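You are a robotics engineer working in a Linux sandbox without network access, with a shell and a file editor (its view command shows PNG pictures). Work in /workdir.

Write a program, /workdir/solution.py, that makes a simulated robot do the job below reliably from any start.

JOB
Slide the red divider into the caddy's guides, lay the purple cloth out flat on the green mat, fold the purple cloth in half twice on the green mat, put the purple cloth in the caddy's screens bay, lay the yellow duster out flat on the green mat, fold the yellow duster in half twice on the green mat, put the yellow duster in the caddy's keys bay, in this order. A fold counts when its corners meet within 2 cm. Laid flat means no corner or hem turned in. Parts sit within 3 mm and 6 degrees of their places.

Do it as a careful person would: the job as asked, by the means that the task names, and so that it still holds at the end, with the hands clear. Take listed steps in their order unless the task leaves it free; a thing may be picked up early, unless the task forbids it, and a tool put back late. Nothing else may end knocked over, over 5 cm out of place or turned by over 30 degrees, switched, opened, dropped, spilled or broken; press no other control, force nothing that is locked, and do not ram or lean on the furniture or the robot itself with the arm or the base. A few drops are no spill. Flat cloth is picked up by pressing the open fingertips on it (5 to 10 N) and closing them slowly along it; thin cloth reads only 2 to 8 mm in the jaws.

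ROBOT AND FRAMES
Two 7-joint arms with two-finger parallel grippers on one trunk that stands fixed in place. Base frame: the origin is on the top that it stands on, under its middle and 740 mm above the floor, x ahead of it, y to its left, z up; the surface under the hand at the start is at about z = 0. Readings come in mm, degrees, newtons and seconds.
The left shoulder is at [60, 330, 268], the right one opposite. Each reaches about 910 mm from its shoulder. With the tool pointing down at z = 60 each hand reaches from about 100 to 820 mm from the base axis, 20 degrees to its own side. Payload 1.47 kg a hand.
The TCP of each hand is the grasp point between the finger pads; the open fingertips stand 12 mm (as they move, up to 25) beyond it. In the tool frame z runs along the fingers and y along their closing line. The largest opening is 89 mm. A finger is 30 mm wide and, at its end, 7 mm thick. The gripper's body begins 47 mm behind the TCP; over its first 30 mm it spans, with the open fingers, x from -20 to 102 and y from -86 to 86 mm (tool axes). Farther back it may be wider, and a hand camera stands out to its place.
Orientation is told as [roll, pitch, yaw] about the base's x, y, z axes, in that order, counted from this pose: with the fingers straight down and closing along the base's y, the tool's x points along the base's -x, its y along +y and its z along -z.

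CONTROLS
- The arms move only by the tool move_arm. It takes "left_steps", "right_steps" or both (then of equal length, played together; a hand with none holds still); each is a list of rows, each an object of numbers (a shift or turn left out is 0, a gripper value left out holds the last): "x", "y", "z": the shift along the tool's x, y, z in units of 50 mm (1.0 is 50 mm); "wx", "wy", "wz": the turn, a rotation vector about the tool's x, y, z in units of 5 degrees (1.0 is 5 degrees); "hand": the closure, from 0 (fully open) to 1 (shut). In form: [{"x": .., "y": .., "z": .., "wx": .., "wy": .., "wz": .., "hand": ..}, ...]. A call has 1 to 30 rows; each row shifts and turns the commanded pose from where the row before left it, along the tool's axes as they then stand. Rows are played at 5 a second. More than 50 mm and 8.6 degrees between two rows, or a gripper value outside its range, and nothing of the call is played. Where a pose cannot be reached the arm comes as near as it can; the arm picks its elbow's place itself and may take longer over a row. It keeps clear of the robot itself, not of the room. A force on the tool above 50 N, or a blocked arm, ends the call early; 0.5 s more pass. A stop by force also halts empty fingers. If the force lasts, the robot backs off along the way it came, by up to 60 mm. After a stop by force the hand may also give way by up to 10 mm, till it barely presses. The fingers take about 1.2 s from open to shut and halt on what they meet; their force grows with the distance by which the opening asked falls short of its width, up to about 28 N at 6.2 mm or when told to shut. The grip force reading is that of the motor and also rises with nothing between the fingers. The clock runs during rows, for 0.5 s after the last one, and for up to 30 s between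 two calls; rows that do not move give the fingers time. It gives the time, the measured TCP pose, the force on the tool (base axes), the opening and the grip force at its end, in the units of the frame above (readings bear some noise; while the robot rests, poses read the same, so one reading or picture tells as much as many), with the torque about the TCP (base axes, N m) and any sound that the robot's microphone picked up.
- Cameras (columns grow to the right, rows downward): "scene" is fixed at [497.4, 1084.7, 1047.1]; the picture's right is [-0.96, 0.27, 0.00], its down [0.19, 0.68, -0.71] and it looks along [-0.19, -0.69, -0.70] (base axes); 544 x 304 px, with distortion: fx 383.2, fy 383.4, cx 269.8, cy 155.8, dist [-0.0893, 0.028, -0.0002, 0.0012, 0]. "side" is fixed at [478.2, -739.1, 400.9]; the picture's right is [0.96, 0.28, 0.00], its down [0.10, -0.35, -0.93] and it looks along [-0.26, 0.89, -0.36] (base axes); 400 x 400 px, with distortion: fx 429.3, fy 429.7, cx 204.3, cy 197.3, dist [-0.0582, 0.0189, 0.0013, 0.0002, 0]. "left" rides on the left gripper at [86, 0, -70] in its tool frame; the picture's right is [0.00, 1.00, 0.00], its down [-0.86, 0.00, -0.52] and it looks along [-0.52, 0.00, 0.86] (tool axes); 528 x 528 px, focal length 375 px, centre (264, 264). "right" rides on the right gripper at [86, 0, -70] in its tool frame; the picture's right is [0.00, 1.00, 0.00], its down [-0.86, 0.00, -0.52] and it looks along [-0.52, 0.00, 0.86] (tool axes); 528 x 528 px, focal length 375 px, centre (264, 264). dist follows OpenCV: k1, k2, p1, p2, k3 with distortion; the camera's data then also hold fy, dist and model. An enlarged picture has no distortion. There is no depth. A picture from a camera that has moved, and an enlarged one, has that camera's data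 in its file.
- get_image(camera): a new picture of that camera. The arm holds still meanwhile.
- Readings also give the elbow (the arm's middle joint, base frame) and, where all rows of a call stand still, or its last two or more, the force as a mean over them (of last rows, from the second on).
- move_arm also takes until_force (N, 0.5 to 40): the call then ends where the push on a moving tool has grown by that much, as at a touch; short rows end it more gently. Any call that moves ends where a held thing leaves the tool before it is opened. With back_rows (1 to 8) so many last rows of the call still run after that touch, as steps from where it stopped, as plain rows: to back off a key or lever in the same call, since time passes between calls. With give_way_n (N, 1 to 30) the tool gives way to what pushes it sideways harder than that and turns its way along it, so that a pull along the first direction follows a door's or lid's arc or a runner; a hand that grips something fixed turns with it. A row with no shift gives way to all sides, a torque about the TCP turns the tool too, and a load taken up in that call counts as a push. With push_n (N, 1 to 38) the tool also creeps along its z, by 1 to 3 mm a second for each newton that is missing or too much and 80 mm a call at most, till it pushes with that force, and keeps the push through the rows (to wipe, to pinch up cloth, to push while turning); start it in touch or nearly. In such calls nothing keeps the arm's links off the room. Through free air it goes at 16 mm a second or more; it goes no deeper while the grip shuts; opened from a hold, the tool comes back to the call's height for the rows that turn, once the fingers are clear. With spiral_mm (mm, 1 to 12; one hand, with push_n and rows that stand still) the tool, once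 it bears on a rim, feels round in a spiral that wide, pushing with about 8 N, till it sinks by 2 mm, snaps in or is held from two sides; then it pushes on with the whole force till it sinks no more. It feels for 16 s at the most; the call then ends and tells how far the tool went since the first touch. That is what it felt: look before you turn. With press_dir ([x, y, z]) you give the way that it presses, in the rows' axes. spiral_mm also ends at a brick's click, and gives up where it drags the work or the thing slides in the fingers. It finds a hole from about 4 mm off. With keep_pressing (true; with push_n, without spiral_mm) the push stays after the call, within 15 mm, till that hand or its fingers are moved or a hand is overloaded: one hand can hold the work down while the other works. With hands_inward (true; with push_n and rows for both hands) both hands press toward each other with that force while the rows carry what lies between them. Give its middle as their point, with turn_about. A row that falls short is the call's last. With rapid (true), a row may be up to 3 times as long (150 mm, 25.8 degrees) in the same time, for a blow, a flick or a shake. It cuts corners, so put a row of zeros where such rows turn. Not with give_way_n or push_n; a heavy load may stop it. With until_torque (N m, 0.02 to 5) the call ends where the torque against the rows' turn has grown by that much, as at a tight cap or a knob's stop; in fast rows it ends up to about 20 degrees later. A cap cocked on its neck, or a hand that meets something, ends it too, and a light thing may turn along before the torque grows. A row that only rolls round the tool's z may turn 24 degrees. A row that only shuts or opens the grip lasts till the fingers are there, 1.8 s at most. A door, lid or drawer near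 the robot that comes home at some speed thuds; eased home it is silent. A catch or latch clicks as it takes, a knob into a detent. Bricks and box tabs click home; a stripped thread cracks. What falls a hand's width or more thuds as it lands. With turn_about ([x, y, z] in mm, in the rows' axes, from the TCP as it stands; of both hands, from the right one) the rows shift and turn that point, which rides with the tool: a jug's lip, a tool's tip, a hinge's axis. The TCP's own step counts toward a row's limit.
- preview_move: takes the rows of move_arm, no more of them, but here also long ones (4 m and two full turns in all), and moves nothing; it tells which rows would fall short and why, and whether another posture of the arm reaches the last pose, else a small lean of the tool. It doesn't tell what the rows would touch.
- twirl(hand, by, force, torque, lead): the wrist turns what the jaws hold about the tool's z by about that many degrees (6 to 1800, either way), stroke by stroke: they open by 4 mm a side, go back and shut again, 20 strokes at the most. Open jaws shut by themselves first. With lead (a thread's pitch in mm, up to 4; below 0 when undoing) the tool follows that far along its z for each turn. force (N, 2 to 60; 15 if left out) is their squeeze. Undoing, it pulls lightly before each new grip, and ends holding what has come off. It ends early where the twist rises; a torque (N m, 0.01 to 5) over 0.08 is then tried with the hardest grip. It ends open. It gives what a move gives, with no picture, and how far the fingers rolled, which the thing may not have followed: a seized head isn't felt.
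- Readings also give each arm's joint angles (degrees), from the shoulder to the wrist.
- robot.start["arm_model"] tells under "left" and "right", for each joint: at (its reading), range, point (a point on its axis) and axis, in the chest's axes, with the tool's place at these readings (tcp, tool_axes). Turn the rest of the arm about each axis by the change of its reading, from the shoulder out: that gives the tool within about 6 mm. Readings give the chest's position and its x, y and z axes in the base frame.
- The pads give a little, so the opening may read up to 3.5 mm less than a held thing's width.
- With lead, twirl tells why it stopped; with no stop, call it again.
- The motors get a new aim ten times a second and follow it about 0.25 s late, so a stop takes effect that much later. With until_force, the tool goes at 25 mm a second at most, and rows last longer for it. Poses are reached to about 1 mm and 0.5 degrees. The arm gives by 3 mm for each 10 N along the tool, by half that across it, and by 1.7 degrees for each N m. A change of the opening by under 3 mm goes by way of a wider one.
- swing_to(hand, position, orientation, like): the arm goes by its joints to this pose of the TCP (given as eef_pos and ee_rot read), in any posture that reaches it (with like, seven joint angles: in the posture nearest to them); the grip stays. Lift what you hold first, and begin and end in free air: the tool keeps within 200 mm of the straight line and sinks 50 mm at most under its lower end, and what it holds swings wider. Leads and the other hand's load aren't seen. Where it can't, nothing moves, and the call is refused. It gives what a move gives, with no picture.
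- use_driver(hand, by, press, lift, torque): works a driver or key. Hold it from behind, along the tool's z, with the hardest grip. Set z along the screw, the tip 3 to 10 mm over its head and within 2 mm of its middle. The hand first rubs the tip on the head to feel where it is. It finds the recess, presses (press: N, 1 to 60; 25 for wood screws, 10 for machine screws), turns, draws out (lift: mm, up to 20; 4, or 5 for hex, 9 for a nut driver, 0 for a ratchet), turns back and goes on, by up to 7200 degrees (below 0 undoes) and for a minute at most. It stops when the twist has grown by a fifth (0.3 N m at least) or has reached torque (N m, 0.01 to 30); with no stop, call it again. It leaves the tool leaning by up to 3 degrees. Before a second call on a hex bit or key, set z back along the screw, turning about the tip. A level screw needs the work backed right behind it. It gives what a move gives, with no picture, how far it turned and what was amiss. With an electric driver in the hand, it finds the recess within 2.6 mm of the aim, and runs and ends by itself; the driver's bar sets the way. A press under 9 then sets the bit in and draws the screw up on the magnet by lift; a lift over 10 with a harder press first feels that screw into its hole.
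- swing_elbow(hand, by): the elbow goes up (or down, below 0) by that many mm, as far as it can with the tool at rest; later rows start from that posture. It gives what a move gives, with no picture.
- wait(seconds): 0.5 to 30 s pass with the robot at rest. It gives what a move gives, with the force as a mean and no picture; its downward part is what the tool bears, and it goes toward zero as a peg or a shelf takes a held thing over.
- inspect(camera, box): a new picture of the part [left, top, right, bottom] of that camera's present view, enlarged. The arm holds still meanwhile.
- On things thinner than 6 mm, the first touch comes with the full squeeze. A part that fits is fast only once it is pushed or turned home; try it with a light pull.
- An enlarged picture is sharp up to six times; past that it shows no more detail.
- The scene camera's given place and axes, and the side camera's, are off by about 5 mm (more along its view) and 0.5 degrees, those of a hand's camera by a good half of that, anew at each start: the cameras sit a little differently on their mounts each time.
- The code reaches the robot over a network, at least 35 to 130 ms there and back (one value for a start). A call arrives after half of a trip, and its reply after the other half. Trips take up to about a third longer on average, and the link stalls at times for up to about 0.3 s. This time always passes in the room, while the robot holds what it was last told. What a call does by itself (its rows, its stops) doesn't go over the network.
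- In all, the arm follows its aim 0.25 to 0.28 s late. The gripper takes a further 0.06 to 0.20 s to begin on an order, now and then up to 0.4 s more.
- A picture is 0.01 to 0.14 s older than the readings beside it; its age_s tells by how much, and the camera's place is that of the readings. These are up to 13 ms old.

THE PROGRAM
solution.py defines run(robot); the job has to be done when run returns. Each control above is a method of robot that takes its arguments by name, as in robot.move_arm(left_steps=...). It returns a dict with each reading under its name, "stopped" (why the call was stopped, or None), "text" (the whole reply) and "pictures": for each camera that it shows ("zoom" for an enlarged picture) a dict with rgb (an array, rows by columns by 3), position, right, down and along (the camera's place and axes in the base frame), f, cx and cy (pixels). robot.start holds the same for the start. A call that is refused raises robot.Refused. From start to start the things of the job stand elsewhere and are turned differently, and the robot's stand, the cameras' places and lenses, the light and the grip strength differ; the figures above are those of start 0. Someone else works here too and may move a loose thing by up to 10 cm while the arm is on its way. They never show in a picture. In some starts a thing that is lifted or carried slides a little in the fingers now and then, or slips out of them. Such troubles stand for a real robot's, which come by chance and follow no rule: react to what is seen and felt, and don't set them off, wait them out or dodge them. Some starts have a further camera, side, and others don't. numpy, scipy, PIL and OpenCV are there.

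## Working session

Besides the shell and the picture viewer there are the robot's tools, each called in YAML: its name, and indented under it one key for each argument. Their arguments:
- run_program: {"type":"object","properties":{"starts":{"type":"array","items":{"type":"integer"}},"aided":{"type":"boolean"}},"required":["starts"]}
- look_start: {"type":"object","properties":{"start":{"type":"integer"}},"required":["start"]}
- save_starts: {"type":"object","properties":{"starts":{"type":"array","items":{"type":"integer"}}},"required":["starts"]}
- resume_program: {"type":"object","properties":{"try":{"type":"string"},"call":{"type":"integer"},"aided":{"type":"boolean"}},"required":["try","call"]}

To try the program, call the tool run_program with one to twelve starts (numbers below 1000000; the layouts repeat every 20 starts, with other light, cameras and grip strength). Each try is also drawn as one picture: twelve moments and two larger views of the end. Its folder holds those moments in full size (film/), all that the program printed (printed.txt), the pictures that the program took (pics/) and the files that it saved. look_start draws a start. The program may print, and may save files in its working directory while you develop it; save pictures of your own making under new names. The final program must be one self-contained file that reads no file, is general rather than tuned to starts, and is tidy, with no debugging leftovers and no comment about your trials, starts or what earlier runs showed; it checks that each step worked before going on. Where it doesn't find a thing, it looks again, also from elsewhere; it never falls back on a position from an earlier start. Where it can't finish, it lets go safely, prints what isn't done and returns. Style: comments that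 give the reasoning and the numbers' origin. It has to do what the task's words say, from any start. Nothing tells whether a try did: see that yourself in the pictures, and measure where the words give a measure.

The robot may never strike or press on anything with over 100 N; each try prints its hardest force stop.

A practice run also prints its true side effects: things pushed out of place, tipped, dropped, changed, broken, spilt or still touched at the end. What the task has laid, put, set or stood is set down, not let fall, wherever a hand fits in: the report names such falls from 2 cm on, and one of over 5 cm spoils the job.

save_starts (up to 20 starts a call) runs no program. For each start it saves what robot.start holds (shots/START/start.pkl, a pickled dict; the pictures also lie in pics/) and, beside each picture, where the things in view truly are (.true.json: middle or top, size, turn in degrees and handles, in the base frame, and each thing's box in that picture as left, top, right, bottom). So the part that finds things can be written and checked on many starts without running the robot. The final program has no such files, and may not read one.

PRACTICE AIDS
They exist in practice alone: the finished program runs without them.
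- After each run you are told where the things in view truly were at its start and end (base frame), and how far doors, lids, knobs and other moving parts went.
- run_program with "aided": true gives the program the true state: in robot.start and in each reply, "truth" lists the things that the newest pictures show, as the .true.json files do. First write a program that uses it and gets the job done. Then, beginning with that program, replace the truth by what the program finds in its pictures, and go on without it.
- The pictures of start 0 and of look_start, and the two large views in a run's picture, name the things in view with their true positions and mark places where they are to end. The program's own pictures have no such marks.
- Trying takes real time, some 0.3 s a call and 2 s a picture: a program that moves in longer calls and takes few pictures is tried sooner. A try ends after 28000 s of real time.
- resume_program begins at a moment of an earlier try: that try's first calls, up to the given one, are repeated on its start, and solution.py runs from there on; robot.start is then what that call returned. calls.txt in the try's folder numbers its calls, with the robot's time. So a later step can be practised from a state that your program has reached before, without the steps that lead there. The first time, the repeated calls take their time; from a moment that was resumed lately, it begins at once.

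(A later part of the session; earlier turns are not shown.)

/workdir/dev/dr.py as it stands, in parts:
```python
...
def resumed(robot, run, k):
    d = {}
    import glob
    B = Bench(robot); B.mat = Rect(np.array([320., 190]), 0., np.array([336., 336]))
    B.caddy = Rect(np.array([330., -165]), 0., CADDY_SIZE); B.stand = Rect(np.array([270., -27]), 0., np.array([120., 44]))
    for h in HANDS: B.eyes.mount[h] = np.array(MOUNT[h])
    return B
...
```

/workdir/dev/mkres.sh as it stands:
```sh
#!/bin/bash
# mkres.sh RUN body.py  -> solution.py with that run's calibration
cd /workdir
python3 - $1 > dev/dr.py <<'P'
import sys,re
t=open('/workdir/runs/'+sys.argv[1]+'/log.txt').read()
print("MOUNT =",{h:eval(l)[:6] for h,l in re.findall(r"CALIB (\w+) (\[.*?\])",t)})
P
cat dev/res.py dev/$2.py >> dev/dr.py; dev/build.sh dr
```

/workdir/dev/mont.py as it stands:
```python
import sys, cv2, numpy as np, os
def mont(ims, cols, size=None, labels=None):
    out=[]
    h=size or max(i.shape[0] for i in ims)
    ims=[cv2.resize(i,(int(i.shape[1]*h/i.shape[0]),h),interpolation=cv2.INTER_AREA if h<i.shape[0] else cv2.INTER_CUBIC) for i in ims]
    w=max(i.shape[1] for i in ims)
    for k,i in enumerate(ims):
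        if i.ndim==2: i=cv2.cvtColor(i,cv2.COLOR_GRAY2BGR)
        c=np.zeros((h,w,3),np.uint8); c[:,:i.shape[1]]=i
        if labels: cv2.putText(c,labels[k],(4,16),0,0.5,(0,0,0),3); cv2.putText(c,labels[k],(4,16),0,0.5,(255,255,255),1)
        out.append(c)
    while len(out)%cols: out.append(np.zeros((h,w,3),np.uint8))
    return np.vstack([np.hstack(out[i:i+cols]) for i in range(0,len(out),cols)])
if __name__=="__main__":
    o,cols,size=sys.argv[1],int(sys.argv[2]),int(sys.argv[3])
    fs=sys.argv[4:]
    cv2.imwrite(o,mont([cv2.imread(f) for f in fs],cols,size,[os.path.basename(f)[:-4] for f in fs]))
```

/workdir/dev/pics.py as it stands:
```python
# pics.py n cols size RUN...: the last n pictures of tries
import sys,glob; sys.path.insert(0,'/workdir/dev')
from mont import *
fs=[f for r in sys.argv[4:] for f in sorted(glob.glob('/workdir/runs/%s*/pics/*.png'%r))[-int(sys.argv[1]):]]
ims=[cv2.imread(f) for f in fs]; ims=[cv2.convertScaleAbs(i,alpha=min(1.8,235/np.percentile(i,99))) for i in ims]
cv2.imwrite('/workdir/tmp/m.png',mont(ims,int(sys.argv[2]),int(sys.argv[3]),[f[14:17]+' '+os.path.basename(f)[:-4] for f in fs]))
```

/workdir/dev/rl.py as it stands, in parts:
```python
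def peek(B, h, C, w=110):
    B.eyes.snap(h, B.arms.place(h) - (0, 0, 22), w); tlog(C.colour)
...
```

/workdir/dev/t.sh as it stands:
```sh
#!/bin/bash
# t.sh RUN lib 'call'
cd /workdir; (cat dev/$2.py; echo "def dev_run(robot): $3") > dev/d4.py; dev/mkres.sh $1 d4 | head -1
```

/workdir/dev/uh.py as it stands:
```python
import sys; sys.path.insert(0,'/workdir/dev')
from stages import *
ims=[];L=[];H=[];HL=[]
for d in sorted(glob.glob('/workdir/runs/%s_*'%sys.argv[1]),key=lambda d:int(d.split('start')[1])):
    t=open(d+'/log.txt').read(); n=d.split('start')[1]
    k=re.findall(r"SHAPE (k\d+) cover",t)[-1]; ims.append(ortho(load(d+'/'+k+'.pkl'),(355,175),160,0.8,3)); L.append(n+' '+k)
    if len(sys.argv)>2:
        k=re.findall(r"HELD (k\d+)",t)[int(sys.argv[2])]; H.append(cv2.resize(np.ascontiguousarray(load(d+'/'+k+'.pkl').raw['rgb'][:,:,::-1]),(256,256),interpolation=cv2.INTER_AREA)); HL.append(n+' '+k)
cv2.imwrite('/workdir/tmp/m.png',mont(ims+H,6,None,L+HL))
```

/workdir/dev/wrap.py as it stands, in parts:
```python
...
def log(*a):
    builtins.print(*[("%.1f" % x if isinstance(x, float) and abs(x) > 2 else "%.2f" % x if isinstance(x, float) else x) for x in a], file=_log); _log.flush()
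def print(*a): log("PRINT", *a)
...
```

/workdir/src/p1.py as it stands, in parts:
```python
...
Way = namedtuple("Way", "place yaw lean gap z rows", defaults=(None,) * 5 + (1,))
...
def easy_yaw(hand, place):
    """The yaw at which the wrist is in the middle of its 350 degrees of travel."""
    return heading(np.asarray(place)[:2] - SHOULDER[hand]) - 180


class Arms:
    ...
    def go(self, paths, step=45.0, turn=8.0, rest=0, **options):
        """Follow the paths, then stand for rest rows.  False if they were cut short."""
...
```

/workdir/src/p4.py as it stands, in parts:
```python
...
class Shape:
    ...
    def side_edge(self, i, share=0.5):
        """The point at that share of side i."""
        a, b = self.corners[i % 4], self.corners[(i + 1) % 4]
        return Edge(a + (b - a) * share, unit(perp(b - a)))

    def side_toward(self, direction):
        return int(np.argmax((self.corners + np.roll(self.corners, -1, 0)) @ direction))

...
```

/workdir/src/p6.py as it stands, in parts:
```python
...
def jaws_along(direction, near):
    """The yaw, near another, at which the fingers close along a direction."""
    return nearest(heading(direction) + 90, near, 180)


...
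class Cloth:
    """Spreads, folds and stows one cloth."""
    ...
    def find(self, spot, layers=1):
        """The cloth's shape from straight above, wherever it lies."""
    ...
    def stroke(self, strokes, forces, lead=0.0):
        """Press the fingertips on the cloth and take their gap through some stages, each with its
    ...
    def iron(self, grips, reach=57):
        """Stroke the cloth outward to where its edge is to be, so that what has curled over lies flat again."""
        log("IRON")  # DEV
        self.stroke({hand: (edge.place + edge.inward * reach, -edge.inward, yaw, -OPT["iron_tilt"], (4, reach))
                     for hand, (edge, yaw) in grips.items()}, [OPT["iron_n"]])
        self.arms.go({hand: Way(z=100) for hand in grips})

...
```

run_program:
  starts: [0,1,2,3,4,5,6,7,8,9,10,11]
  aided: true

```text
start 0: the program ran to its end; ended at 166 s after 69 calls; force stops 0; side effects: none; picture: runs/058_start0/film.png
truly, at the start (base frame, mm): red divider middle [303.0, -27.0, 34.0], turned -1.0 degrees; purple cloth middle [249.0, 497.0, 20.0], its own corners [[263.0, 506.0, 1.0], [242.0, 410.0, 1.0], [243.0, 420.0, 2.0], [193.0, 580.0, 1.0]], 21% lying open; green mat top [320.0, 190.0, 2.0], turned 90.0 degrees; caddy's screens bay top [240.0, -165.0, 4.0], turned -90.0 degrees; yellow duster middle [456.0, 494.0, 20.0], its own corners [[497.0, 484.0, 1.0], [463.0, 382.0, 1.0], [393.0, 466.0, 38.0], [493.0, 584.0, 1.0]], 28% lying open; caddy's keys bay top [420.0, -165.0, 4.0], turned -90.0 degrees; divider stand middle [303.0, -27.0, 11.0], turned -1.0 degrees; cleaning caddy middle [330.0, -165.0, 23.0], turned -90.0 degrees
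truly, at the end (base frame, mm): red divider middle [303.0, -27.0, 34.0], turned -1.0 degrees; purple cloth middle [249.0, 497.0, 20.0], its own corners [[263.0, 506.0, 1.0], [242.0, 410.0, 1.0], [243.0, 420.0, 2.0], [193.0, 580.0, 1.0]], 21% lying open; green mat top [320.0, 190.0, 2.0], turned 90.0 degrees; caddy's screens bay top [240.0, -165.0, 4.0], turned -90.0 degrees; yellow duster middle [365.0, 171.0, 5.0], its own corners [[237.0, 56.0, 17.0], [286.0, 279.0, 3.0], [486.0, 283.0, 4.0], [475.0, 49.0, 4.0]], 89% lying open; caddy's keys bay top [420.0, -165.0, 4.0], turned -90.0 degrees; cleaning caddy middle [330.0, -165.0, 23.0], turned -90.0 degrees; divider stand middle [303.0, -27.0, 11.0], turned -1.0 degrees; lead plug middle [260.0, -408.0, 7.0], turned 0.0 degrees; lead plug middle [296.0, -428.0, 7.0], turned 0.0 degrees; lead plug middle [188.0, -398.0, 7.0], turned 0.0 degrees; lead plug middle [224.0, -448.0, 7.0], turned 0.0 degrees

start 1: the program ran to its end; ended at 121 s after 51 calls; force stops 0; side effects: none; picture: runs/058_start1/film.png
truly, at the start (base frame, mm): red divider middle [203.0, -25.0, 34.0], turned -8.0 degrees; purple cloth middle [248.0, 497.0, 20.0], its own corners [[263.0, 506.0, 1.0], [242.0, 410.0, 1.0], [242.0, 420.0, 2.0], [193.0, 580.0, 1.0]], 21% lying open; green mat top [320.0, 190.0, 2.0], turned 90.0 degrees; caddy's screens bay top [240.0, -165.0, 4.0], turned -90.0 degrees; yellow duster middle [456.0, 494.0, 20.0], its own corners [[497.0, 484.0, 1.0], [463.0, 382.0, 1.0], [393.0, 466.0, 38.0], [493.0, 584.0, 1.0]], 28% lying open; caddy's keys bay top [420.0, -165.0, 4.0], turned -90.0 degrees; divider stand middle [203.0, -25.0, 11.0], turned -8.0 degrees; cleaning caddy middle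 [330.0, -165.0, 23.0], turned -90.0 degrees
truly, at the end (base frame, mm): red divider middle [203.0, -25.0, 34.0], turned -8.0 degrees; purple cloth middle [248.0, 497.0, 20.0], its own corners [[263.0, 506.0, 1.0], [242.0, 410.0, 1.0], [242.0, 420.0, 2.0], [193.0, 580.0, 1.0]], 21% lying open; green mat top [320.0, 190.0, 2.0], turned 90.0 degrees; caddy's screens bay top [240.0, -165.0, 4.0], turned -90.0 degrees; yellow duster middle [422.0, 209.0, 15.0], its own corners [[426.0, 187.0, 17.0], [457.0, 62.0, 14.0], [480.0, 273.0, 18.0], [330.0, 202.0, 6.0]], 27% lying open; caddy's keys bay top [420.0, -165.0, 4.0], turned -90.0 degrees; cleaning caddy middle [330.0, -165.0, 23.0], turned -90.0 degrees; divider stand middle [203.0, -25.0, 11.0], turned -8.0 degrees; lead plug middle [260.0, -408.0, 7.0], turned 0.0 degrees; lead plug middle [296.0, -428.0, 7.0], turned 0.0 degrees; lead plug middle [188.0, -398.0, 7.0], turned 0.0 degrees; lead plug middle [224.0, -448.0, 7.0], turned 0.0 degrees; lead plug middle [152.0, -458.0, 7.0], turned 0.0 degrees

start 2: the program ran to its end; ended at 159 s after 69 calls; force stops 0; side effects: none; picture: runs/058_start2/film.png
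truly, at the start (base frame, mm): red divider middle [270.0, -32.0, 34.0], turned -4.0 degrees; purple cloth middle [249.0, 497.0, 20.0], its own corners [[263.0, 506.0, 1.0], [242.0, 410.0, 1.0], [243.0, 420.0, 2.0], [193.0, 580.0, 1.0]], 21% lying open; green mat top [320.0, 190.0, 2.0], turned 90.0 degrees; caddy's screens bay top [240.0, -165.0, 4.0], turned -90.0 degrees; yellow duster middle [456.0, 494.0, 20.0], its own corners [[497.0, 484.0, 1.0], [463.0, 382.0, 1.0], [393.0, 466.0, 38.0], [493.0, 584.0, 1.0]], 28% lying open; caddy's keys bay top [420.0, -165.0, 4.0], turned -90.0 degrees; divider stand middle [270.0, -32.0, 11.0], turned -4.0 degrees; cleaning caddy middle [330.0, -165.0, 23.0], turned -90.0 degrees
truly, at the end (base frame, mm): red divider middle [270.0, -32.0, 34.0], turned -4.0 degrees; purple cloth middle [249.0, 497.0, 20.0], its own corners [[263.0, 506.0, 1.0], [242.0, 410.0, 1.0], [243.0, 420.0, 2.0], [193.0, 580.0, 1.0]], 21% lying open; green mat top [320.0, 190.0, 2.0], turned 90.0 degrees; caddy's screens bay top [240.0, -165.0, 4.0], turned -90.0 degrees; yellow duster middle [353.0, 153.0, 6.0], its own corners [[234.0, 19.0, 3.0], [475.0, 47.0, 3.0], [444.0, 282.0, 20.0], [249.0, 264.0, 3.0]], 82% lying open; caddy's keys bay top [420.0, -165.0, 4.0], turned -90.0 degrees; cleaning caddy middle [330.0, -165.0, 23.0], turned -90.0 degrees; divider stand middle [270.0, -32.0, 11.0], turned -4.0 degrees; lead plug middle [260.0, -408.0, 7.0], turned 0.0 degrees; lead plug middle [296.0, -428.0, 7.0], turned 0.0 degrees; lead plug middle [188.0, -398.0, 7.0], turned 0.0 degrees; lead plug middle [224.0, -448.0, 7.0], turned 0.0 degrees

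start 3: the program ran to its end; ended at 140 s after 54 calls; force stops 0; side effects: none; picture: runs/058_start3/film.png
truly, at the start (base frame, mm): red divider middle [307.0, -29.0, 34.0], turned 1.0 degrees; purple cloth middle [248.0, 497.0, 20.0], its own corners [[263.0, 506.0, 1.0], [242.0, 410.0, 1.0], [242.0, 420.0, 2.0], [193.0, 580.0, 1.0]], 21% lying open; green mat top [320.0, 190.0, 2.0], turned 90.0 degrees; caddy's screens bay top [240.0, -165.0, 4.0], turned -90.0 degrees; yellow duster middle [456.0, 494.0, 20.0], its own corners [[497.0, 484.0, 1.0], [463.0, 382.0, 1.0], [393.0, 466.0, 38.0], [493.0, 584.0, 1.0]], 28% lying open; caddy's keys bay top [420.0, -165.0, 4.0], turned -90.0 degrees; divider stand middle [307.0, -29.0, 11.0], turned 1.0 degrees; cleaning caddy middle [330.0, -165.0, 23.0], turned -90.0 degrees
truly, at the end (base frame, mm): red divider middle [307.0, -29.0, 34.0], turned 1.0 degrees; purple cloth middle [248.0, 497.0, 20.0], its own corners [[263.0, 506.0, 1.0], [242.0, 410.0, 1.0], [242.0, 420.0, 2.0], [193.0, 580.0, 1.0]], 21% lying open; green mat top [320.0, 190.0, 2.0], turned 90.0 degrees; caddy's screens bay top [240.0, -165.0, 4.0], turned -90.0 degrees; yellow duster middle [344.0, 88.0, 13.0], its own corners [[272.0, 9.0, 40.0], [487.0, 35.0, 17.0], [276.0, 142.0, 24.0], [335.0, 89.0, 3.0]], 40% lying open; caddy's keys bay top [420.0, -165.0, 4.0], turned -90.0 degrees; cleaning caddy middle [330.0, -165.0, 23.0], turned -90.0 degrees; divider stand middle [307.0, -29.0, 11.0], turned 1.0 degrees; lead plug middle [260.0, -408.0, 7.0], turned 0.0 degrees; lead plug middle [296.0, -428.0, 7.0], turned 0.0 degrees; lead plug middle [188.0, -398.0, 7.0], turned 0.0 degrees; lead plug middle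 [224.0, -448.0, 7.0], turned 0.0 degrees

start 4: the program ran to its end; ended at 160 s after 70 calls; force stops 0; side effects: none; picture: runs/058_start4/film.png
truly, at the start (base frame, mm): red divider middle [227.0, -31.0, 34.0], turned 3.0 degrees; purple cloth middle [249.0, 497.0, 20.0], its own corners [[263.0, 506.0, 1.0], [242.0, 410.0, 1.0], [243.0, 420.0, 2.0], [193.0, 580.0, 1.0]], 21% lying open; green mat top [320.0, 190.0, 2.0], turned 90.0 degrees; caddy's screens bay top [240.0, -165.0, 4.0], turned -90.0 degrees; yellow duster middle [456.0, 494.0, 20.0], its own corners [[497.0, 484.0, 1.0], [463.0, 382.0, 1.0], [393.0, 466.0, 38.0], [493.0, 584.0, 1.0]], 28% lying open; caddy's keys bay top [420.0, -165.0, 4.0], turned -90.0 degrees; divider stand middle [227.0, -31.0, 11.0], turned 3.0 degrees; cleaning caddy middle [330.0, -165.0, 23.0], turned -90.0 degrees
truly, at the end (base frame, mm): red divider middle [227.0, -31.0, 34.0], turned 3.0 degrees; purple cloth middle [249.0, 497.0, 20.0], its own corners [[263.0, 506.0, 1.0], [242.0, 410.0, 1.0], [243.0, 420.0, 2.0], [193.0, 580.0, 1.0]], 21% lying open; green mat top [320.0, 190.0, 2.0], turned 90.0 degrees; caddy's screens bay top [240.0, -165.0, 4.0], turned -90.0 degrees; yellow duster middle [359.0, 175.0, 4.0], its own corners [[235.0, 303.0, 11.0], [480.0, 278.0, 14.0], [474.0, 49.0, 3.0], [233.0, 48.0, 6.0]], 95% lying open; caddy's keys bay top [420.0, -165.0, 4.0], turned -90.0 degrees; cleaning caddy middle [330.0, -165.0, 23.0], turned -90.0 degrees; divider stand middle [227.0, -31.0, 11.0], turned 3.0 degrees; lead plug middle [260.0, -408.0, 7.0], turned 0.0 degrees; lead plug middle [296.0, -428.0, 7.0], turned 0.0 degrees; lead plug middle [188.0, -398.0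, 7.0], turned 0.0 degrees; lead plug middle [224.0, -448.0, 7.0], turned 0.0 degrees

start 5: the program ran to its end; ended at 165 s after 70 calls; force stops 0; side effects: none; picture: runs/058_start5/film.png
truly, at the start (base frame, mm): red divider middle [286.0, -30.0, 34.0], turned -1.0 degrees; purple cloth middle [248.0, 497.0, 20.0], its own corners [[263.0, 506.0, 1.0], [242.0, 410.0, 1.0], [242.0, 420.0, 2.0], [193.0, 580.0, 1.0]], 21% lying open; green mat top [320.0, 190.0, 2.0], turned 90.0 degrees; caddy's screens bay top [240.0, -165.0, 4.0], turned -90.0 degrees; yellow duster middle [456.0, 494.0, 20.0], its own corners [[497.0, 484.0, 1.0], [463.0, 382.0, 1.0], [393.0, 466.0, 38.0], [493.0, 584.0, 1.0]], 28% lying open; caddy's keys bay top [420.0, -165.0, 4.0], turned -90.0 degrees; divider stand middle [286.0, -30.0, 11.0], turned -1.0 degrees; cleaning caddy middle [330.0, -165.0, 23.0], turned -90.0 degrees
truly, at the end (base frame, mm): red divider middle [286.0, -30.0, 34.0], turned -1.0 degrees; purple cloth middle [248.0, 497.0, 20.0], its own corners [[263.0, 506.0, 1.0], [242.0, 410.0, 1.0], [242.0, 420.0, 2.0], [193.0, 580.0, 1.0]], 21% lying open; green mat top [320.0, 190.0, 2.0], turned 90.0 degrees; caddy's screens bay top [240.0, -165.0, 4.0], turned -90.0 degrees; yellow duster middle [380.0, 187.0, 7.0], its own corners [[284.0, 199.0, 4.0], [499.0, 263.0, 16.0], [471.0, 60.0, 4.0], [236.0, 105.0, 10.0]], 69% lying open; caddy's keys bay top [420.0, -165.0, 4.0], turned -90.0 degrees; cleaning caddy middle [330.0, -165.0, 23.0], turned -90.0 degrees; divider stand middle [286.0, -30.0, 11.0], turned -1.0 degrees; lead plug middle [260.0, -408.0, 7.0], turned 0.0 degrees; lead plug middle [296.0, -428.0, 7.0],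 turned 0.0 degrees; lead plug middle [188.0, -398.0, 7.0], turned 0.0 degrees; lead plug middle [224.0, -448.0, 7.0], turned 0.0 degrees

start 6: the program ran to its end; ended at 171 s after 70 calls; force stops 0; side effects: none; picture: runs/058_start6/film.png
truly, at the start (base frame, mm): red divider middle [260.0, -25.0, 34.0], turned -7.0 degrees; purple cloth middle [249.0, 497.0, 20.0], its own corners [[263.0, 506.0, 1.0], [242.0, 410.0, 1.0], [243.0, 420.0, 2.0], [193.0, 580.0, 1.0]], 21% lying open; green mat top [320.0, 190.0, 2.0], turned 90.0 degrees; caddy's screens bay top [240.0, -165.0, 4.0], turned -90.0 degrees; yellow duster middle [456.0, 494.0, 20.0], its own corners [[497.0, 484.0, 1.0], [463.0, 382.0, 1.0], [393.0, 466.0, 38.0], [493.0, 584.0, 1.0]], 28% lying open; caddy's keys bay top [420.0, -165.0, 4.0], turned -90.0 degrees; divider stand middle [260.0, -25.0, 11.0], turned -7.0 degrees; cleaning caddy middle [330.0, -165.0, 23.0], turned -90.0 degrees
truly, at the end (base frame, mm): red divider middle [260.0, -25.0, 34.0], turned -7.0 degrees; purple cloth middle [249.0, 497.0, 20.0], its own corners [[263.0, 506.0, 1.0], [242.0, 410.0, 1.0], [243.0, 420.0, 2.0], [193.0, 580.0, 1.0]], 21% lying open; green mat top [320.0, 190.0, 2.0], turned 90.0 degrees; caddy's screens bay top [240.0, -165.0, 4.0], turned -90.0 degrees; yellow duster middle [370.0, 180.0, 4.0], its own corners [[471.0, 46.0, 3.0], [499.0, 286.0, 1.0], [260.0, 320.0, 3.0], [229.0, 67.0, 3.0]], 93% lying open; caddy's keys bay top [420.0, -165.0, 4.0], turned -90.0 degrees; cleaning caddy middle [330.0, -165.0, 23.0], turned -90.0 degrees; divider stand middle [260.0, -25.0, 11.0], turned -7.0 degrees; lead plug middle [260.0, -408.0, 7.0], turned 0.0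 degrees; lead plug middle [296.0, -428.0, 7.0], turned 0.0 degrees; lead plug middle [188.0, -398.0, 7.0], turned 0.0 degrees; lead plug middle [224.0, -448.0, 7.0], turned 0.0 degrees

start 7: the program ran to its end; ended at 164 s after 70 calls; force stops 0; side effects: none; picture: runs/058_start7/film.png
truly, at the start (base frame, mm): red divider middle [314.0, -27.0, 34.0], turned -2.0 degrees; purple cloth middle [248.0, 497.0, 20.0], its own corners [[263.0, 506.0, 1.0], [242.0, 410.0, 1.0], [242.0, 420.0, 2.0], [193.0, 580.0, 1.0]], 21% lying open; green mat top [320.0, 190.0, 2.0], turned 90.0 degrees; caddy's screens bay top [240.0, -165.0, 4.0], turned -90.0 degrees; yellow duster middle [456.0, 494.0, 20.0], its own corners [[497.0, 484.0, 1.0], [463.0, 382.0, 1.0], [393.0, 466.0, 38.0], [493.0, 584.0, 1.0]], 28% lying open; caddy's keys bay top [420.0, -165.0, 4.0], turned -90.0 degrees; divider stand middle [314.0, -27.0, 11.0], turned -2.0 degrees; cleaning caddy middle [330.0, -165.0, 23.0], turned -90.0 degrees
truly, at the end (base frame, mm): red divider middle [314.0, -27.0, 34.0], turned -2.0 degrees; purple cloth middle [248.0, 497.0, 20.0], its own corners [[263.0, 506.0, 1.0], [242.0, 410.0, 1.0], [242.0, 420.0, 2.0], [193.0, 580.0, 1.0]], 21% lying open; green mat top [320.0, 190.0, 2.0], turned 90.0 degrees; caddy's screens bay top [240.0, -165.0, 4.0], turned -90.0 degrees; yellow duster middle [379.0, 188.0, 5.0], its own corners [[474.0, 42.0, 9.0], [475.0, 284.0, 3.0], [277.0, 318.0, 3.0], [235.0, 92.0, 3.0]], 88% lying open; caddy's keys bay top [420.0, -165.0, 4.0], turned -90.0 degrees; cleaning caddy middle [330.0, -165.0, 23.0], turned -90.0 degrees; divider stand middle [314.0, -27.0, 11.0], turned -2.0 degrees;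 lead plug middle [260.0, -408.0, 7.0], turned 0.0 degrees; lead plug middle [296.0, -428.0, 7.0], turned 0.0 degrees; lead plug middle [188.0, -398.0, 7.0], turned 0.0 degrees; lead plug middle [224.0, -448.0, 7.0], turned 0.0 degrees

start 8: the program ran to its end; ended at 117 s after 50 calls; force stops 0; side effects: none; picture: runs/058_start8/film.png
truly, at the start (base frame, mm): red divider middle [296.0, -26.0, 34.0], turned -5.0 degrees; purple cloth middle [249.0, 497.0, 20.0], its own corners [[263.0, 506.0, 1.0], [242.0, 410.0, 1.0], [243.0, 420.0, 2.0], [193.0, 580.0, 1.0]], 21% lying open; green mat top [320.0, 190.0, 2.0], turned 90.0 degrees; caddy's screens bay top [240.0, -165.0, 4.0], turned -90.0 degrees; yellow duster middle [456.0, 494.0, 20.0], its own corners [[497.0, 484.0, 1.0], [463.0, 382.0, 1.0], [393.0, 466.0, 38.0], [493.0, 584.0, 1.0]], 28% lying open; caddy's keys bay top [420.0, -165.0, 4.0], turned -90.0 degrees; divider stand middle [296.0, -26.0, 11.0], turned -5.0 degrees; cleaning caddy middle [330.0, -165.0, 23.0], turned -90.0 degrees
truly, at the end (base frame, mm): red divider middle [296.0, -26.0, 34.0], turned -5.0 degrees; purple cloth middle [249.0, 497.0, 20.0], its own corners [[263.0, 506.0, 1.0], [242.0, 410.0, 1.0], [243.0, 420.0, 2.0], [193.0, 580.0, 1.0]], 21% lying open; green mat top [320.0, 190.0, 2.0], turned 90.0 degrees; caddy's screens bay top [240.0, -165.0, 4.0], turned -90.0 degrees; yellow duster middle [415.0, 240.0, 11.0], its own corners [[514.0, 288.0, 1.0], [296.0, 353.0, 3.0], [471.0, 202.0, 3.0], [462.0, 78.0, 3.0]], 52% lying open; caddy's keys bay top [420.0, -165.0, 4.0], turned -90.0 degrees; cleaning caddy middle [330.0, -165.0, 23.0], turned -90.0 degrees; divider stand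 middle [296.0, -26.0, 11.0], turned -5.0 degrees; lead plug middle [260.0, -408.0, 7.0], turned 0.0 degrees; lead plug middle [296.0, -428.0, 7.0], turned 0.0 degrees; lead plug middle [188.0, -398.0, 7.0], turned 0.0 degrees; lead plug middle [224.0, -448.0, 7.0], turned 0.0 degrees

start 9: the program ran to its end; ended at 180 s after 76 calls; force stops 0; side effects: none; picture: runs/058_start9/film.png
truly, at the start (base frame, mm): red divider middle [292.0, -31.0, 34.0], turned 5.0 degrees; purple cloth middle [249.0, 497.0, 20.0], its own corners [[263.0, 506.0, 1.0], [242.0, 410.0, 1.0], [243.0, 420.0, 2.0], [193.0, 580.0, 1.0]], 21% lying open; green mat top [320.0, 190.0, 2.0], turned 90.0 degrees; caddy's screens bay top [240.0, -165.0, 4.0], turned -90.0 degrees; yellow duster middle [456.0, 494.0, 20.0], its own corners [[497.0, 484.0, 1.0], [463.0, 382.0, 1.0], [393.0, 466.0, 38.0], [493.0, 584.0, 1.0]], 28% lying open; caddy's keys bay top [420.0, -165.0, 4.0], turned -90.0 degrees; divider stand middle [292.0, -31.0, 11.0], turned 5.0 degrees; cleaning caddy middle [330.0, -165.0, 23.0], turned -90.0 degrees
truly, at the end (base frame, mm): red divider middle [292.0, -31.0, 34.0], turned 5.0 degrees; purple cloth middle [249.0, 497.0, 20.0], its own corners [[263.0, 506.0, 1.0], [242.0, 410.0, 1.0], [243.0, 420.0, 2.0], [193.0, 580.0, 1.0]], 21% lying open; green mat top [320.0, 190.0, 2.0], turned 90.0 degrees; caddy's screens bay top [240.0, -165.0, 4.0], turned -90.0 degrees; yellow duster middle [363.0, 178.0, 4.0], its own corners [[472.0, 44.0, 3.0], [487.0, 283.0, 3.0], [242.0, 313.0, 3.0], [231.0, 57.0, 3.0]], 96% lying open; caddy's keys bay top [420.0, -165.0, 4.0], turned -90.0 degrees; cleaning caddy middle [330.0, -165.0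, 23.0], turned -90.0 degrees; divider stand middle [292.0, -31.0, 11.0], turned 5.0 degrees; lead plug middle [260.0, -408.0, 7.0], turned 0.0 degrees; lead plug middle [296.0, -428.0, 7.0], turned 0.0 degrees; lead plug middle [188.0, -398.0, 7.0], turned 0.0 degrees; lead plug middle [224.0, -448.0, 7.0], turned 0.0 degrees

start 10: the program ran to its end; ended at 163 s after 69 calls; force stops 0; side effects: none; picture: runs/058_start10/film.png
truly, at the start (base frame, mm): red divider middle [285.0, -29.0, 34.0], turned -6.0 degrees; purple cloth middle [248.0, 497.0, 20.0], its own corners [[263.0, 506.0, 1.0], [242.0, 410.0, 1.0], [242.0, 420.0, 2.0], [193.0, 580.0, 1.0]], 21% lying open; green mat top [320.0, 190.0, 2.0], turned 90.0 degrees; caddy's screens bay top [240.0, -165.0, 4.0], turned -90.0 degrees; yellow duster middle [456.0, 494.0, 20.0], its own corners [[497.0, 484.0, 1.0], [463.0, 382.0, 1.0], [393.0, 466.0, 38.0], [493.0, 584.0, 1.0]], 28% lying open; caddy's keys bay top [420.0, -165.0, 4.0], turned -90.0 degrees; divider stand middle [285.0, -29.0, 11.0], turned -6.0 degrees; cleaning caddy middle [330.0, -165.0, 23.0], turned -90.0 degrees
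truly, at the end (base frame, mm): red divider middle [285.0, -29.0, 34.0], turned -6.0 degrees; purple cloth middle [248.0, 497.0, 20.0], its own corners [[263.0, 506.0, 1.0], [242.0, 410.0, 1.0], [242.0, 420.0, 2.0], [193.0, 580.0, 1.0]], 21% lying open; green mat top [320.0, 190.0, 2.0], turned 90.0 degrees; caddy's screens bay top [240.0, -165.0, 4.0], turned -90.0 degrees; yellow duster middle [360.0, 165.0, 8.0], its own corners [[472.0, 57.0, 14.0], [459.0, 258.0, 25.0], [241.0, 254.0, 3.0], [276.0, 77.0, 10.0]], 72% lying open; caddy's keys bay top [420.0, -165.0, 4.0], turned -90.0 degrees; cleaning caddy middle [330.0, -165.0, 23.0], turned -90.0 degrees; divider stand middle [285.0, -29.0, 11.0], turned -6.0 degrees; lead plug middle [260.0, -408.0, 7.0], turned 0.0 degrees; lead plug middle [296.0, -428.0, 7.0], turned 0.0 degrees; lead plug middle [188.0, -398.0, 7.0], turned 0.0 degrees; lead plug middle [224.0, -448.0, 7.0], turned 0.0 degrees

start 11: the program ran to its end; ended at 137 s after 56 calls; force stops 0; side effects: none; picture: runs/058_start11/film.png
truly, at the start (base frame, mm): red divider middle [230.0, -26.0, 34.0], turned -6.0 degrees; purple cloth middle [249.0, 497.0, 20.0], its own corners [[263.0, 506.0, 1.0], [242.0, 410.0, 1.0], [243.0, 420.0, 2.0], [193.0, 580.0, 1.0]], 21% lying open; green mat top [320.0, 190.0, 2.0], turned 90.0 degrees; caddy's screens bay top [240.0, -165.0, 4.0], turned -90.0 degrees; yellow duster middle [456.0, 494.0, 20.0], its own corners [[497.0, 484.0, 1.0], [463.0, 382.0, 1.0], [393.0, 466.0, 38.0], [493.0, 584.0, 1.0]], 28% lying open; divider stand middle [230.0, -26.0, 11.0], turned -6.0 degrees; cleaning caddy middle [330.0, -165.0, 23.0], turned -90.0 degrees
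truly, at the end (base frame, mm): red divider middle [230.0, -26.0, 34.0], turned -6.0 degrees; purple cloth middle [249.0, 497.0, 20.0], its own corners [[263.0, 506.0, 1.0], [242.0, 410.0, 1.0], [243.0, 420.0, 2.0], [193.0, 580.0, 1.0]], 21% lying open; green mat top [320.0, 190.0, 2.0], turned 90.0 degrees; caddy's screens bay top [240.0, -165.0, 4.0], turned -90.0 degrees; yellow duster middle [343.0, 188.0, 7.0], its own corners [[287.0, 9.0, 1.0], [422.0, 191.0, 6.0], [304.0, 363.0, 16.0], [436.0, 180.0, 12.0]], 46% lying open; caddy's keys bay top [420.0, -165.0, 4.0], turned -90.0 degrees; cleaning caddy middle [330.0, -165.0, 23.0], turned -90.0 degrees; divider stand middle [230.0, -26.0, 11.0], turned -6.0 degrees; lead plug middle [260.0, -408.0, 7.0], turned 0.0 degrees; lead plug middle [296.0, -428.0, 7.0], turned 0.0 degrees; lead plug middle [188.0, -398.0, 7.0], turned 0.0 degrees; lead plug middle [224.0, -448.0, 7.0], turned 0.0 degrees
```

```bash
cd /workdir; for i in 0 1 2 3 4 5 6 7 8 9 10 11; do echo $i $(grep -E "^(TAKE|SPAN)" runs/058_start$i/log.txt | sed -E "s/[{}':]//g; s/TAKE/T/; s/left|right//" | tr '\n' '|'); done; python3 dev/uh.py 058 0
```

```text
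0 T 28 1.7|T 34 2.5|SPAN 335.0 1.70 2.5|T 26.0 2.0|SPAN 214.4 1.70 2.00|SPAN 208.1 1.70 2.00|
1 T 28 2.3|T 34 1.7|SPAN 209.7 2.3 1.70|SPAN 210.0 2.8 1.70|
2 T 22 1.4|T 34 1.9|SPAN 335.0 1.40 1.90|T 26.0 1.8|SPAN 220.3 1.40 1.80|SPAN 217.0 1.10 1.80|
3 T 22 2.3|T 34 0.0|T 42 2.3|SPAN 227.6 1.90 2.3|SPAN 226.6 0.10 2.3|
4 T 26 2.1|T 34 1.6|SPAN 330.6 2.1 1.60|T 26.0 1.9|SPAN 201.5 2.1 1.90|SPAN 215.1 2.1 1.90|
5 T 26 2.0|T 34 2.1|SPAN 276.5 2.00 2.1|T 26.0 2.1|SPAN 174.1 2.00 2.1|SPAN 191.8 2.00 2.1|
6 T 26 2.2|T 34 2.1|SPAN 303.7 2.2 1.50|T 26.0 2.2|SPAN 183.9 2.2 2.2|SPAN 209.6 2.2 2.2|
7 T 26 2.5|T 34 1.6|SPAN 288.6 2.5 1.60|T 26.0 2.3|SPAN 202.9 2.5 2.3|SPAN 227.3 2.5 2.3|
8 T 16 2.3|T 34 0.9|SPAN 294.8 1.60 0.70|
9 T 38 10.0|T 46 2.0|T 34 1.9|SPAN 316.0 2.00 1.90|T 26.0 2.0|SPAN 190.6 2.00 2.00|SPAN 216.5 2.00 2.00|
10 T 27 1.7|T 34 2.1|SPAN 317.8 1.70 2.1|T 26.0 3.0|SPAN 183.4 1.70 3.0|SPAN 187.9 1.70 3.0|
11 T 32 2.1|T 34 1.7|SPAN 335.0 2.1 1.70|
```

View /workdir/tmp/m.png

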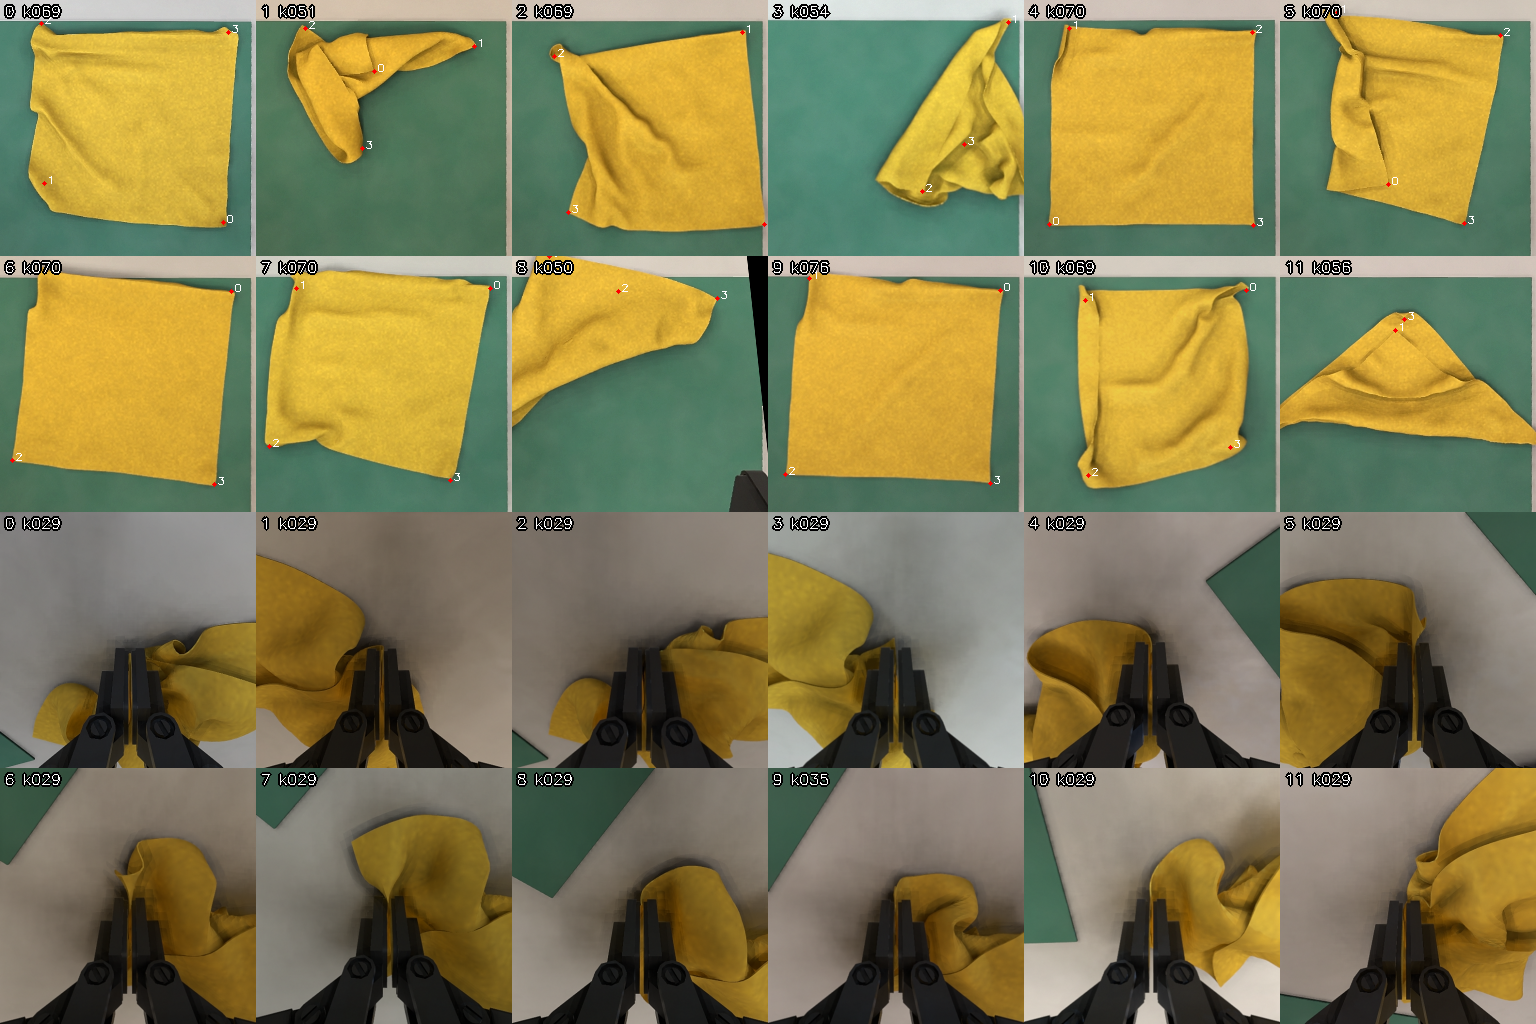

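```bash
cd /workdir && cat >> dev/rl.py <<'E'
def try_press(robot, colour="yellow"):
    B = resumed(robot, 0, 0); A = B.arms; C = Cloth(B, colour, colour); h = "left"
    s = C.find(C.home); i = s.side_toward(C.left)
    e = s.side_edge(i, 0.06); yaw = jaws_along(e.inward, easy_yaw(h, e.place))
    C.iron({h: (e, yaw)}); C.find(C.home)
    for force, secs in ((8, 30), (30, 5)):
        C.stroke({h: (e.place + e.inward * 57, -e.inward, yaw, -1.5, (4, 46))}, [5])
        for _ in range(secs // 5): A.go({h: Way(rows=25)}, push_n=force)
        peek(B, h, C)
        A.go({h: Way(z=100)}); C.find(C.home)
    robot.wait(seconds=30); C.find(C.home)
E
dev/t.sh 058_start4 rl 'try_press(robot)' 2>/dev/null; tail -3 runs/058_start4/calls.txt | cut -c1-100
```

```text
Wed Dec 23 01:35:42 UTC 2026
68 157.1 s move_arm
69 159.4 s move_arm
70 159.5 s inspect
```

resume_program:
  try: "058_start4"
  call: 69
  aided: true

```text
start 4: the program ran to its end; ended at 267 s after 34 calls; force stops 0; side effects: none; picture: runs/059_start4/film.png
truly, at the start (base frame, mm): red divider middle [227.0, -31.0, 34.0], turned 3.0 degrees; purple cloth middle [249.0, 497.0, 20.0], its own corners [[263.0, 506.0, 1.0], [242.0, 410.0, 1.0], [243.0, 420.0, 2.0], [193.0, 580.0, 1.0]], 21% lying open; green mat top [320.0, 190.0, 2.0], turned 90.0 degrees; caddy's screens bay top [240.0, -165.0, 4.0], turned -90.0 degrees; yellow duster middle [456.0, 494.0, 20.0], its own corners [[497.0, 484.0, 1.0], [463.0, 382.0, 1.0], [393.0, 466.0, 38.0], [493.0, 584.0, 1.0]], 28% lying open; caddy's keys bay top [420.0, -165.0, 4.0], turned -90.0 degrees; divider stand middle [227.0, -31.0, 11.0], turned 3.0 degrees; cleaning caddy middle [330.0, -165.0, 23.0], turned -90.0 degrees
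truly, at the end (base frame, mm): red divider middle [227.0, -31.0, 34.0], turned 3.0 degrees; purple cloth middle [249.0, 497.0, 20.0], its own corners [[263.0, 506.0, 1.0], [242.0, 410.0, 1.0], [243.0, 420.0, 2.0], [193.0, 580.0, 1.0]], 21% lying open; green mat top [320.0, 190.0, 2.0], turned 90.0 degrees; caddy's screens bay top [240.0, -165.0, 4.0], turned -90.0 degrees; yellow duster middle [359.0, 175.0, 4.0], its own corners [[235.0, 303.0, 11.0], [485.0, 290.0, 14.0], [474.0, 49.0, 3.0], [233.0, 48.0, 6.0]], 96% lying open; caddy's keys bay top [420.0, -165.0, 4.0], turned -90.0 degrees; cleaning caddy middle [330.0, -165.0, 23.0], turned -90.0 degrees; divider stand middle [227.0, -31.0, 11.0], turned 3.0 degrees; lead plug middle [260.0, -408.0, 7.0], turned 0.0 degrees; lead plug middle [296.0, -428.0, 7.0], turned 0.0 degrees; lead plug middle [188.0, -398.0, 7.0], turned 0.0 degrees; lead plug middle [224.0, -448.0, 7.0], turned 0.0 degrees
```

```bash
cd /workdir && grep -E "TRUTH|SHAPE" runs/059_start4/log.txt | cut -c1-200; python3 dev/pics.py 7 4 400 059
```

```text
   TRUTH k004 [[235, 303, 11], [480, 278, 14], [474, 49, 3], [233, 48, 6]] open 0.95 top 16.0
SHAPE k004 cover 0.97 corners [[233, 302], [236, 50], [480, 47], [479, 300]] sides [252.  244.  252.5 245.7] missing [ 1.1  2.1  2.2 14.2] crooked [0.9 1.3 6.7 8.3]
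   TRUTH k010 [[235, 303, 11], [484, 290, 14], [474, 49, 3], [233, 48, 6]] open 0.96 top 15.0
SHAPE k010 cover 0.97 corners [[233, 301], [236, 50], [479, 47], [480, 301]] sides [251.  243.4 253.8 246.6] missing [0.6 2.3 1.8 6.3] crooked [1.  1.3 7.3 2.2]
   TRUTH k020 [[235, 303, 11], [485, 297, 5], [474, 49, 3], [233, 48, 6]] open 0.96 top 15.0
   TRUTH k023 [[235, 303, 11], [484, 290, 14], [474, 49, 3], [233, 48, 6]] open 0.96 top 15.0
SHAPE k023 cover 0.97 corners [[233, 301], [235, 50], [479, 47], [480, 301]] sides [251.  243.4 253.8 247.2] missing [0.7 2.2 1.6 6.1] crooked [0.9 1.3 7.4 2.1]
   TRUTH k028 [[235, 303, 11], [485, 297, 4], [474, 49, 3], [233, 48, 6]] open 0.97 top 15.0
   TRUTH k031 [[235, 303, 11], [485, 290, 14], [474, 49, 3], [233, 48, 6]] open 0.96 top 15.0
SHAPE k031 cover 0.97 corners [[233, 301], [236, 50], [479, 47], [481, 301]] sides [251.  242.9 253.7 247.7] missing [0.8 2.2 1.2 5.9] crooked [0.9 1.3 7.5 2.2]
   TRUTH k034 [[235, 303, 11], [485, 290, 14], [474, 49, 3], [233, 48, 6]] open 0.96 top 15.0
SHAPE k034 cover 0.97 corners [[233, 301], [236, 50], [479, 47], [481, 301]] sides [251.  243.1 253.6 247.7] missing [0.7 2.1 1.4 6.1] crooked [1.  1.2 7.6 2.2]
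```

View /workdir/tmp/m.png

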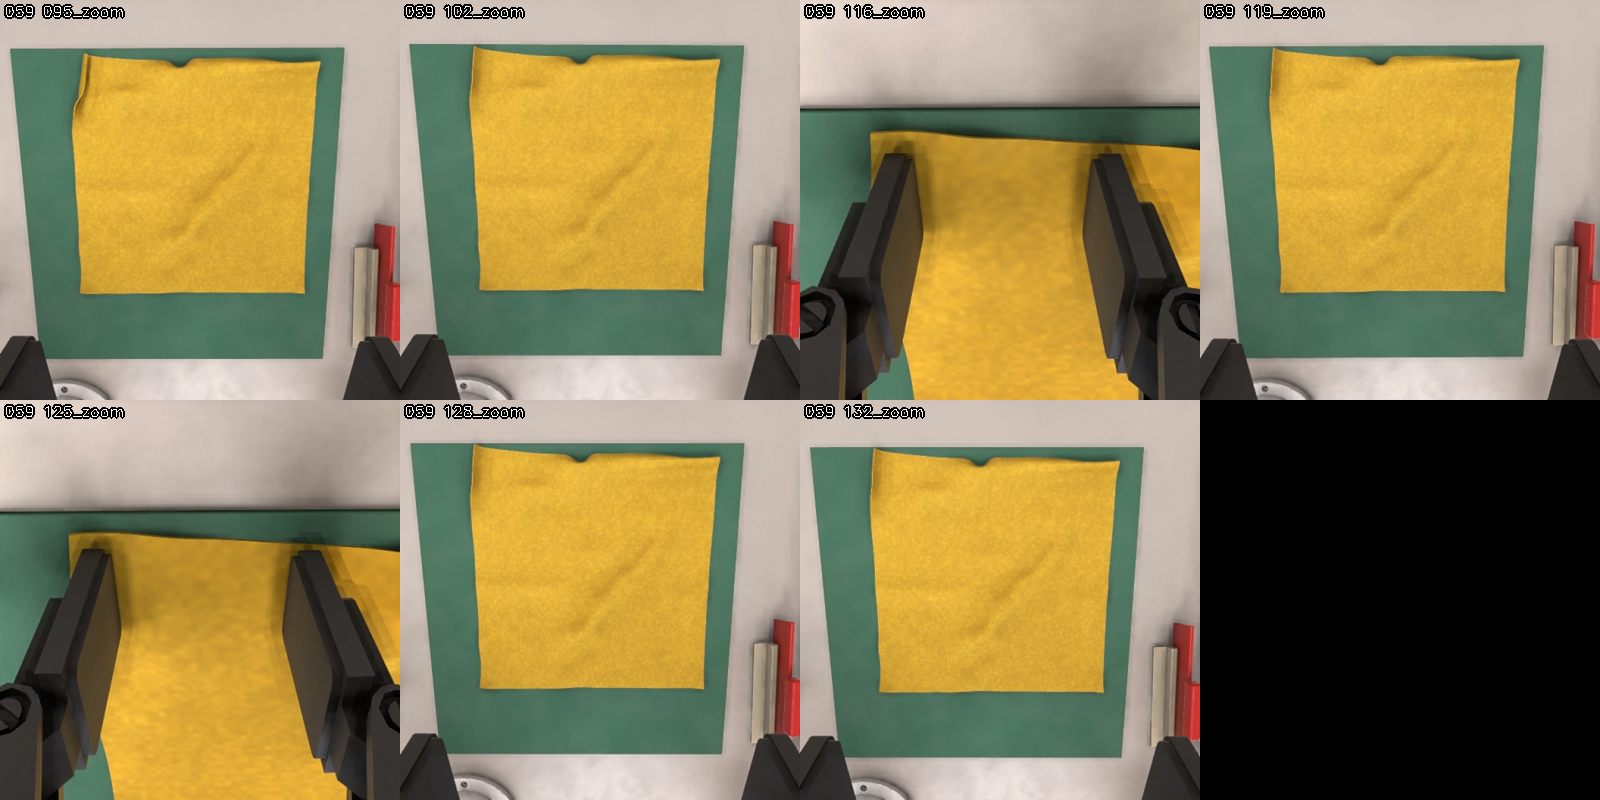

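```bash
cd /workdir && for i in 0 1 2 3 4 5 6 7 8 9 10 11; do echo $i $(grep -E "TRUTH" runs/058_start$i/log.txt | sed -n 2p | cut -c14-100); done; python3 - <<'E'
import re,glob
import numpy as np
for run in ('050','051'):
  for d in sorted(glob.glob('/workdir/runs/%s_*'%run),key=lambda d:int(d.split('start')[1])):
    L=[l for l in open(d+'/log.txt') if not l.startswith('  mv')]
    out=[]
    for i,l in enumerate(L):
        if l.startswith('DRAG'):
            tk=[];
            for m in L[i+1:i+8]:
                if m.startswith('TAKE'): tk.append(re.sub(r"[{}':a-zA-Z\n]","",m).split())
                if 'TRUTH' in m:
                    c=np.array(eval(re.search(r"\[\[.*\]\]",m).group(0))); k=np.argmax(c[:,1]); out.append((tk,c[k].tolist())); break
    print(d[-10:],' | '.join("%s %s"%(','.join('/'.join(t) for t in a),b) for a,b in out[:3]))
E
```

```text
0 [[397, 19, 2], [370, 175, 3], [259, 346, 15], [377, 131, 3]] open 0.36 top 33.0
1 [[322, 251, 3], [357, 145, 3], [263, 351, 15], [340, 211, 4]] open 0.29 top 43.0
2 [[416, 19, 7], [381, 163, 3], [262, 330, 18], [441, 173, 6]] open 0.49 top 29.0
3 [[327, 266, 14], [365, 150, 3], [278, 340, 7], [329, 219, 3]] open 0.26 top 54.0
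4 [[403, 199, 4], [267, 353, 12], [408, 194, 3], [363, 32, 7]] open 0.51 top 32.0
5 [[389, 225, 17], [270, 368, 16], [370, 199, 3], [326, 82, 23]] open 0.44 top 36.0
6 [[389, 214, 3], [254, 360, 12], [382, 245, 15], [372, 60, 3]] open 0.53 top 38.0
7 [[382, 192, 3], [243, 347, 19], [370, 203, 4], [394, 90, 3]] open 0.51 top 34.0
8 [[383, 207, 3], [265, 348, 10], [399, 167, 4], [479, 85, 3]] open 0.61 top 33.0
9 [[410, 209, 5], [265, 356, 14], [409, 213, 13], [355, 39, 3]] open 0.56 top 36.0
10 [[368, 214, 3], [264, 334, 12], [400, 155, 5], [502, 151, 1]] open 0.57 top 31.0
11 [[436, 53, 3], [398, 179, 7], [266, 340, 17], [417, 201, 8]] open 0.42 top 36.0
050_start8 
050_start9 
50_start10 
50_start11 
50_start12 
50_start13 
50_start14 
50_start15 
50_start16 
50_start17 
50_start18 
50_start19 
051_start8 26.0/2.0 [267, 345, 19] | 26.0/1.8 [266, 342, 12]
051_start9 21.0/1.9 [267, 344, 24] | 26.0/2.0 [267, 347, 11]
51_start10 21.0/1.7 [265, 346, 21] | 21.0/0.0,29.0/0.0,24.0/0.0 [294, 360, 21] | 21.0/1.5 [272, 364, 10]
51_start11 21.0/2.1 [266, 345, 23] | 21.0/2.4 [263, 341, 8]
51_start12 26.0/1.6 [265, 347, 25] | 21.0/2.3 [265, 349, 12]
51_start13 26.0/1.6 [267, 342, 25] | 26.0/2.1 [267, 346, 13]
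51_start14 26.0/1.6 [263, 342, 23] | 26.0/2.2 [267, 350, 14]
51_start15 21.0/0.6,29.0/1.6 [264, 340, 20] | 26.0/2.0 [267, 347, 14]
51_start16 21.0/1.8 [268, 338, 23] | 21.0/2.3 [266, 347, 11]
51_start17 21.0/0.5,29.0/1.8 [266, 337, 12]
51_start18 26.0/1.6 [265, 343, 24] | 21.0/2.1 [265, 346, 11]
51_start19 26.0/1.8 [265, 342, 23] | 26.0/2.6 [266, 342, 15]
```

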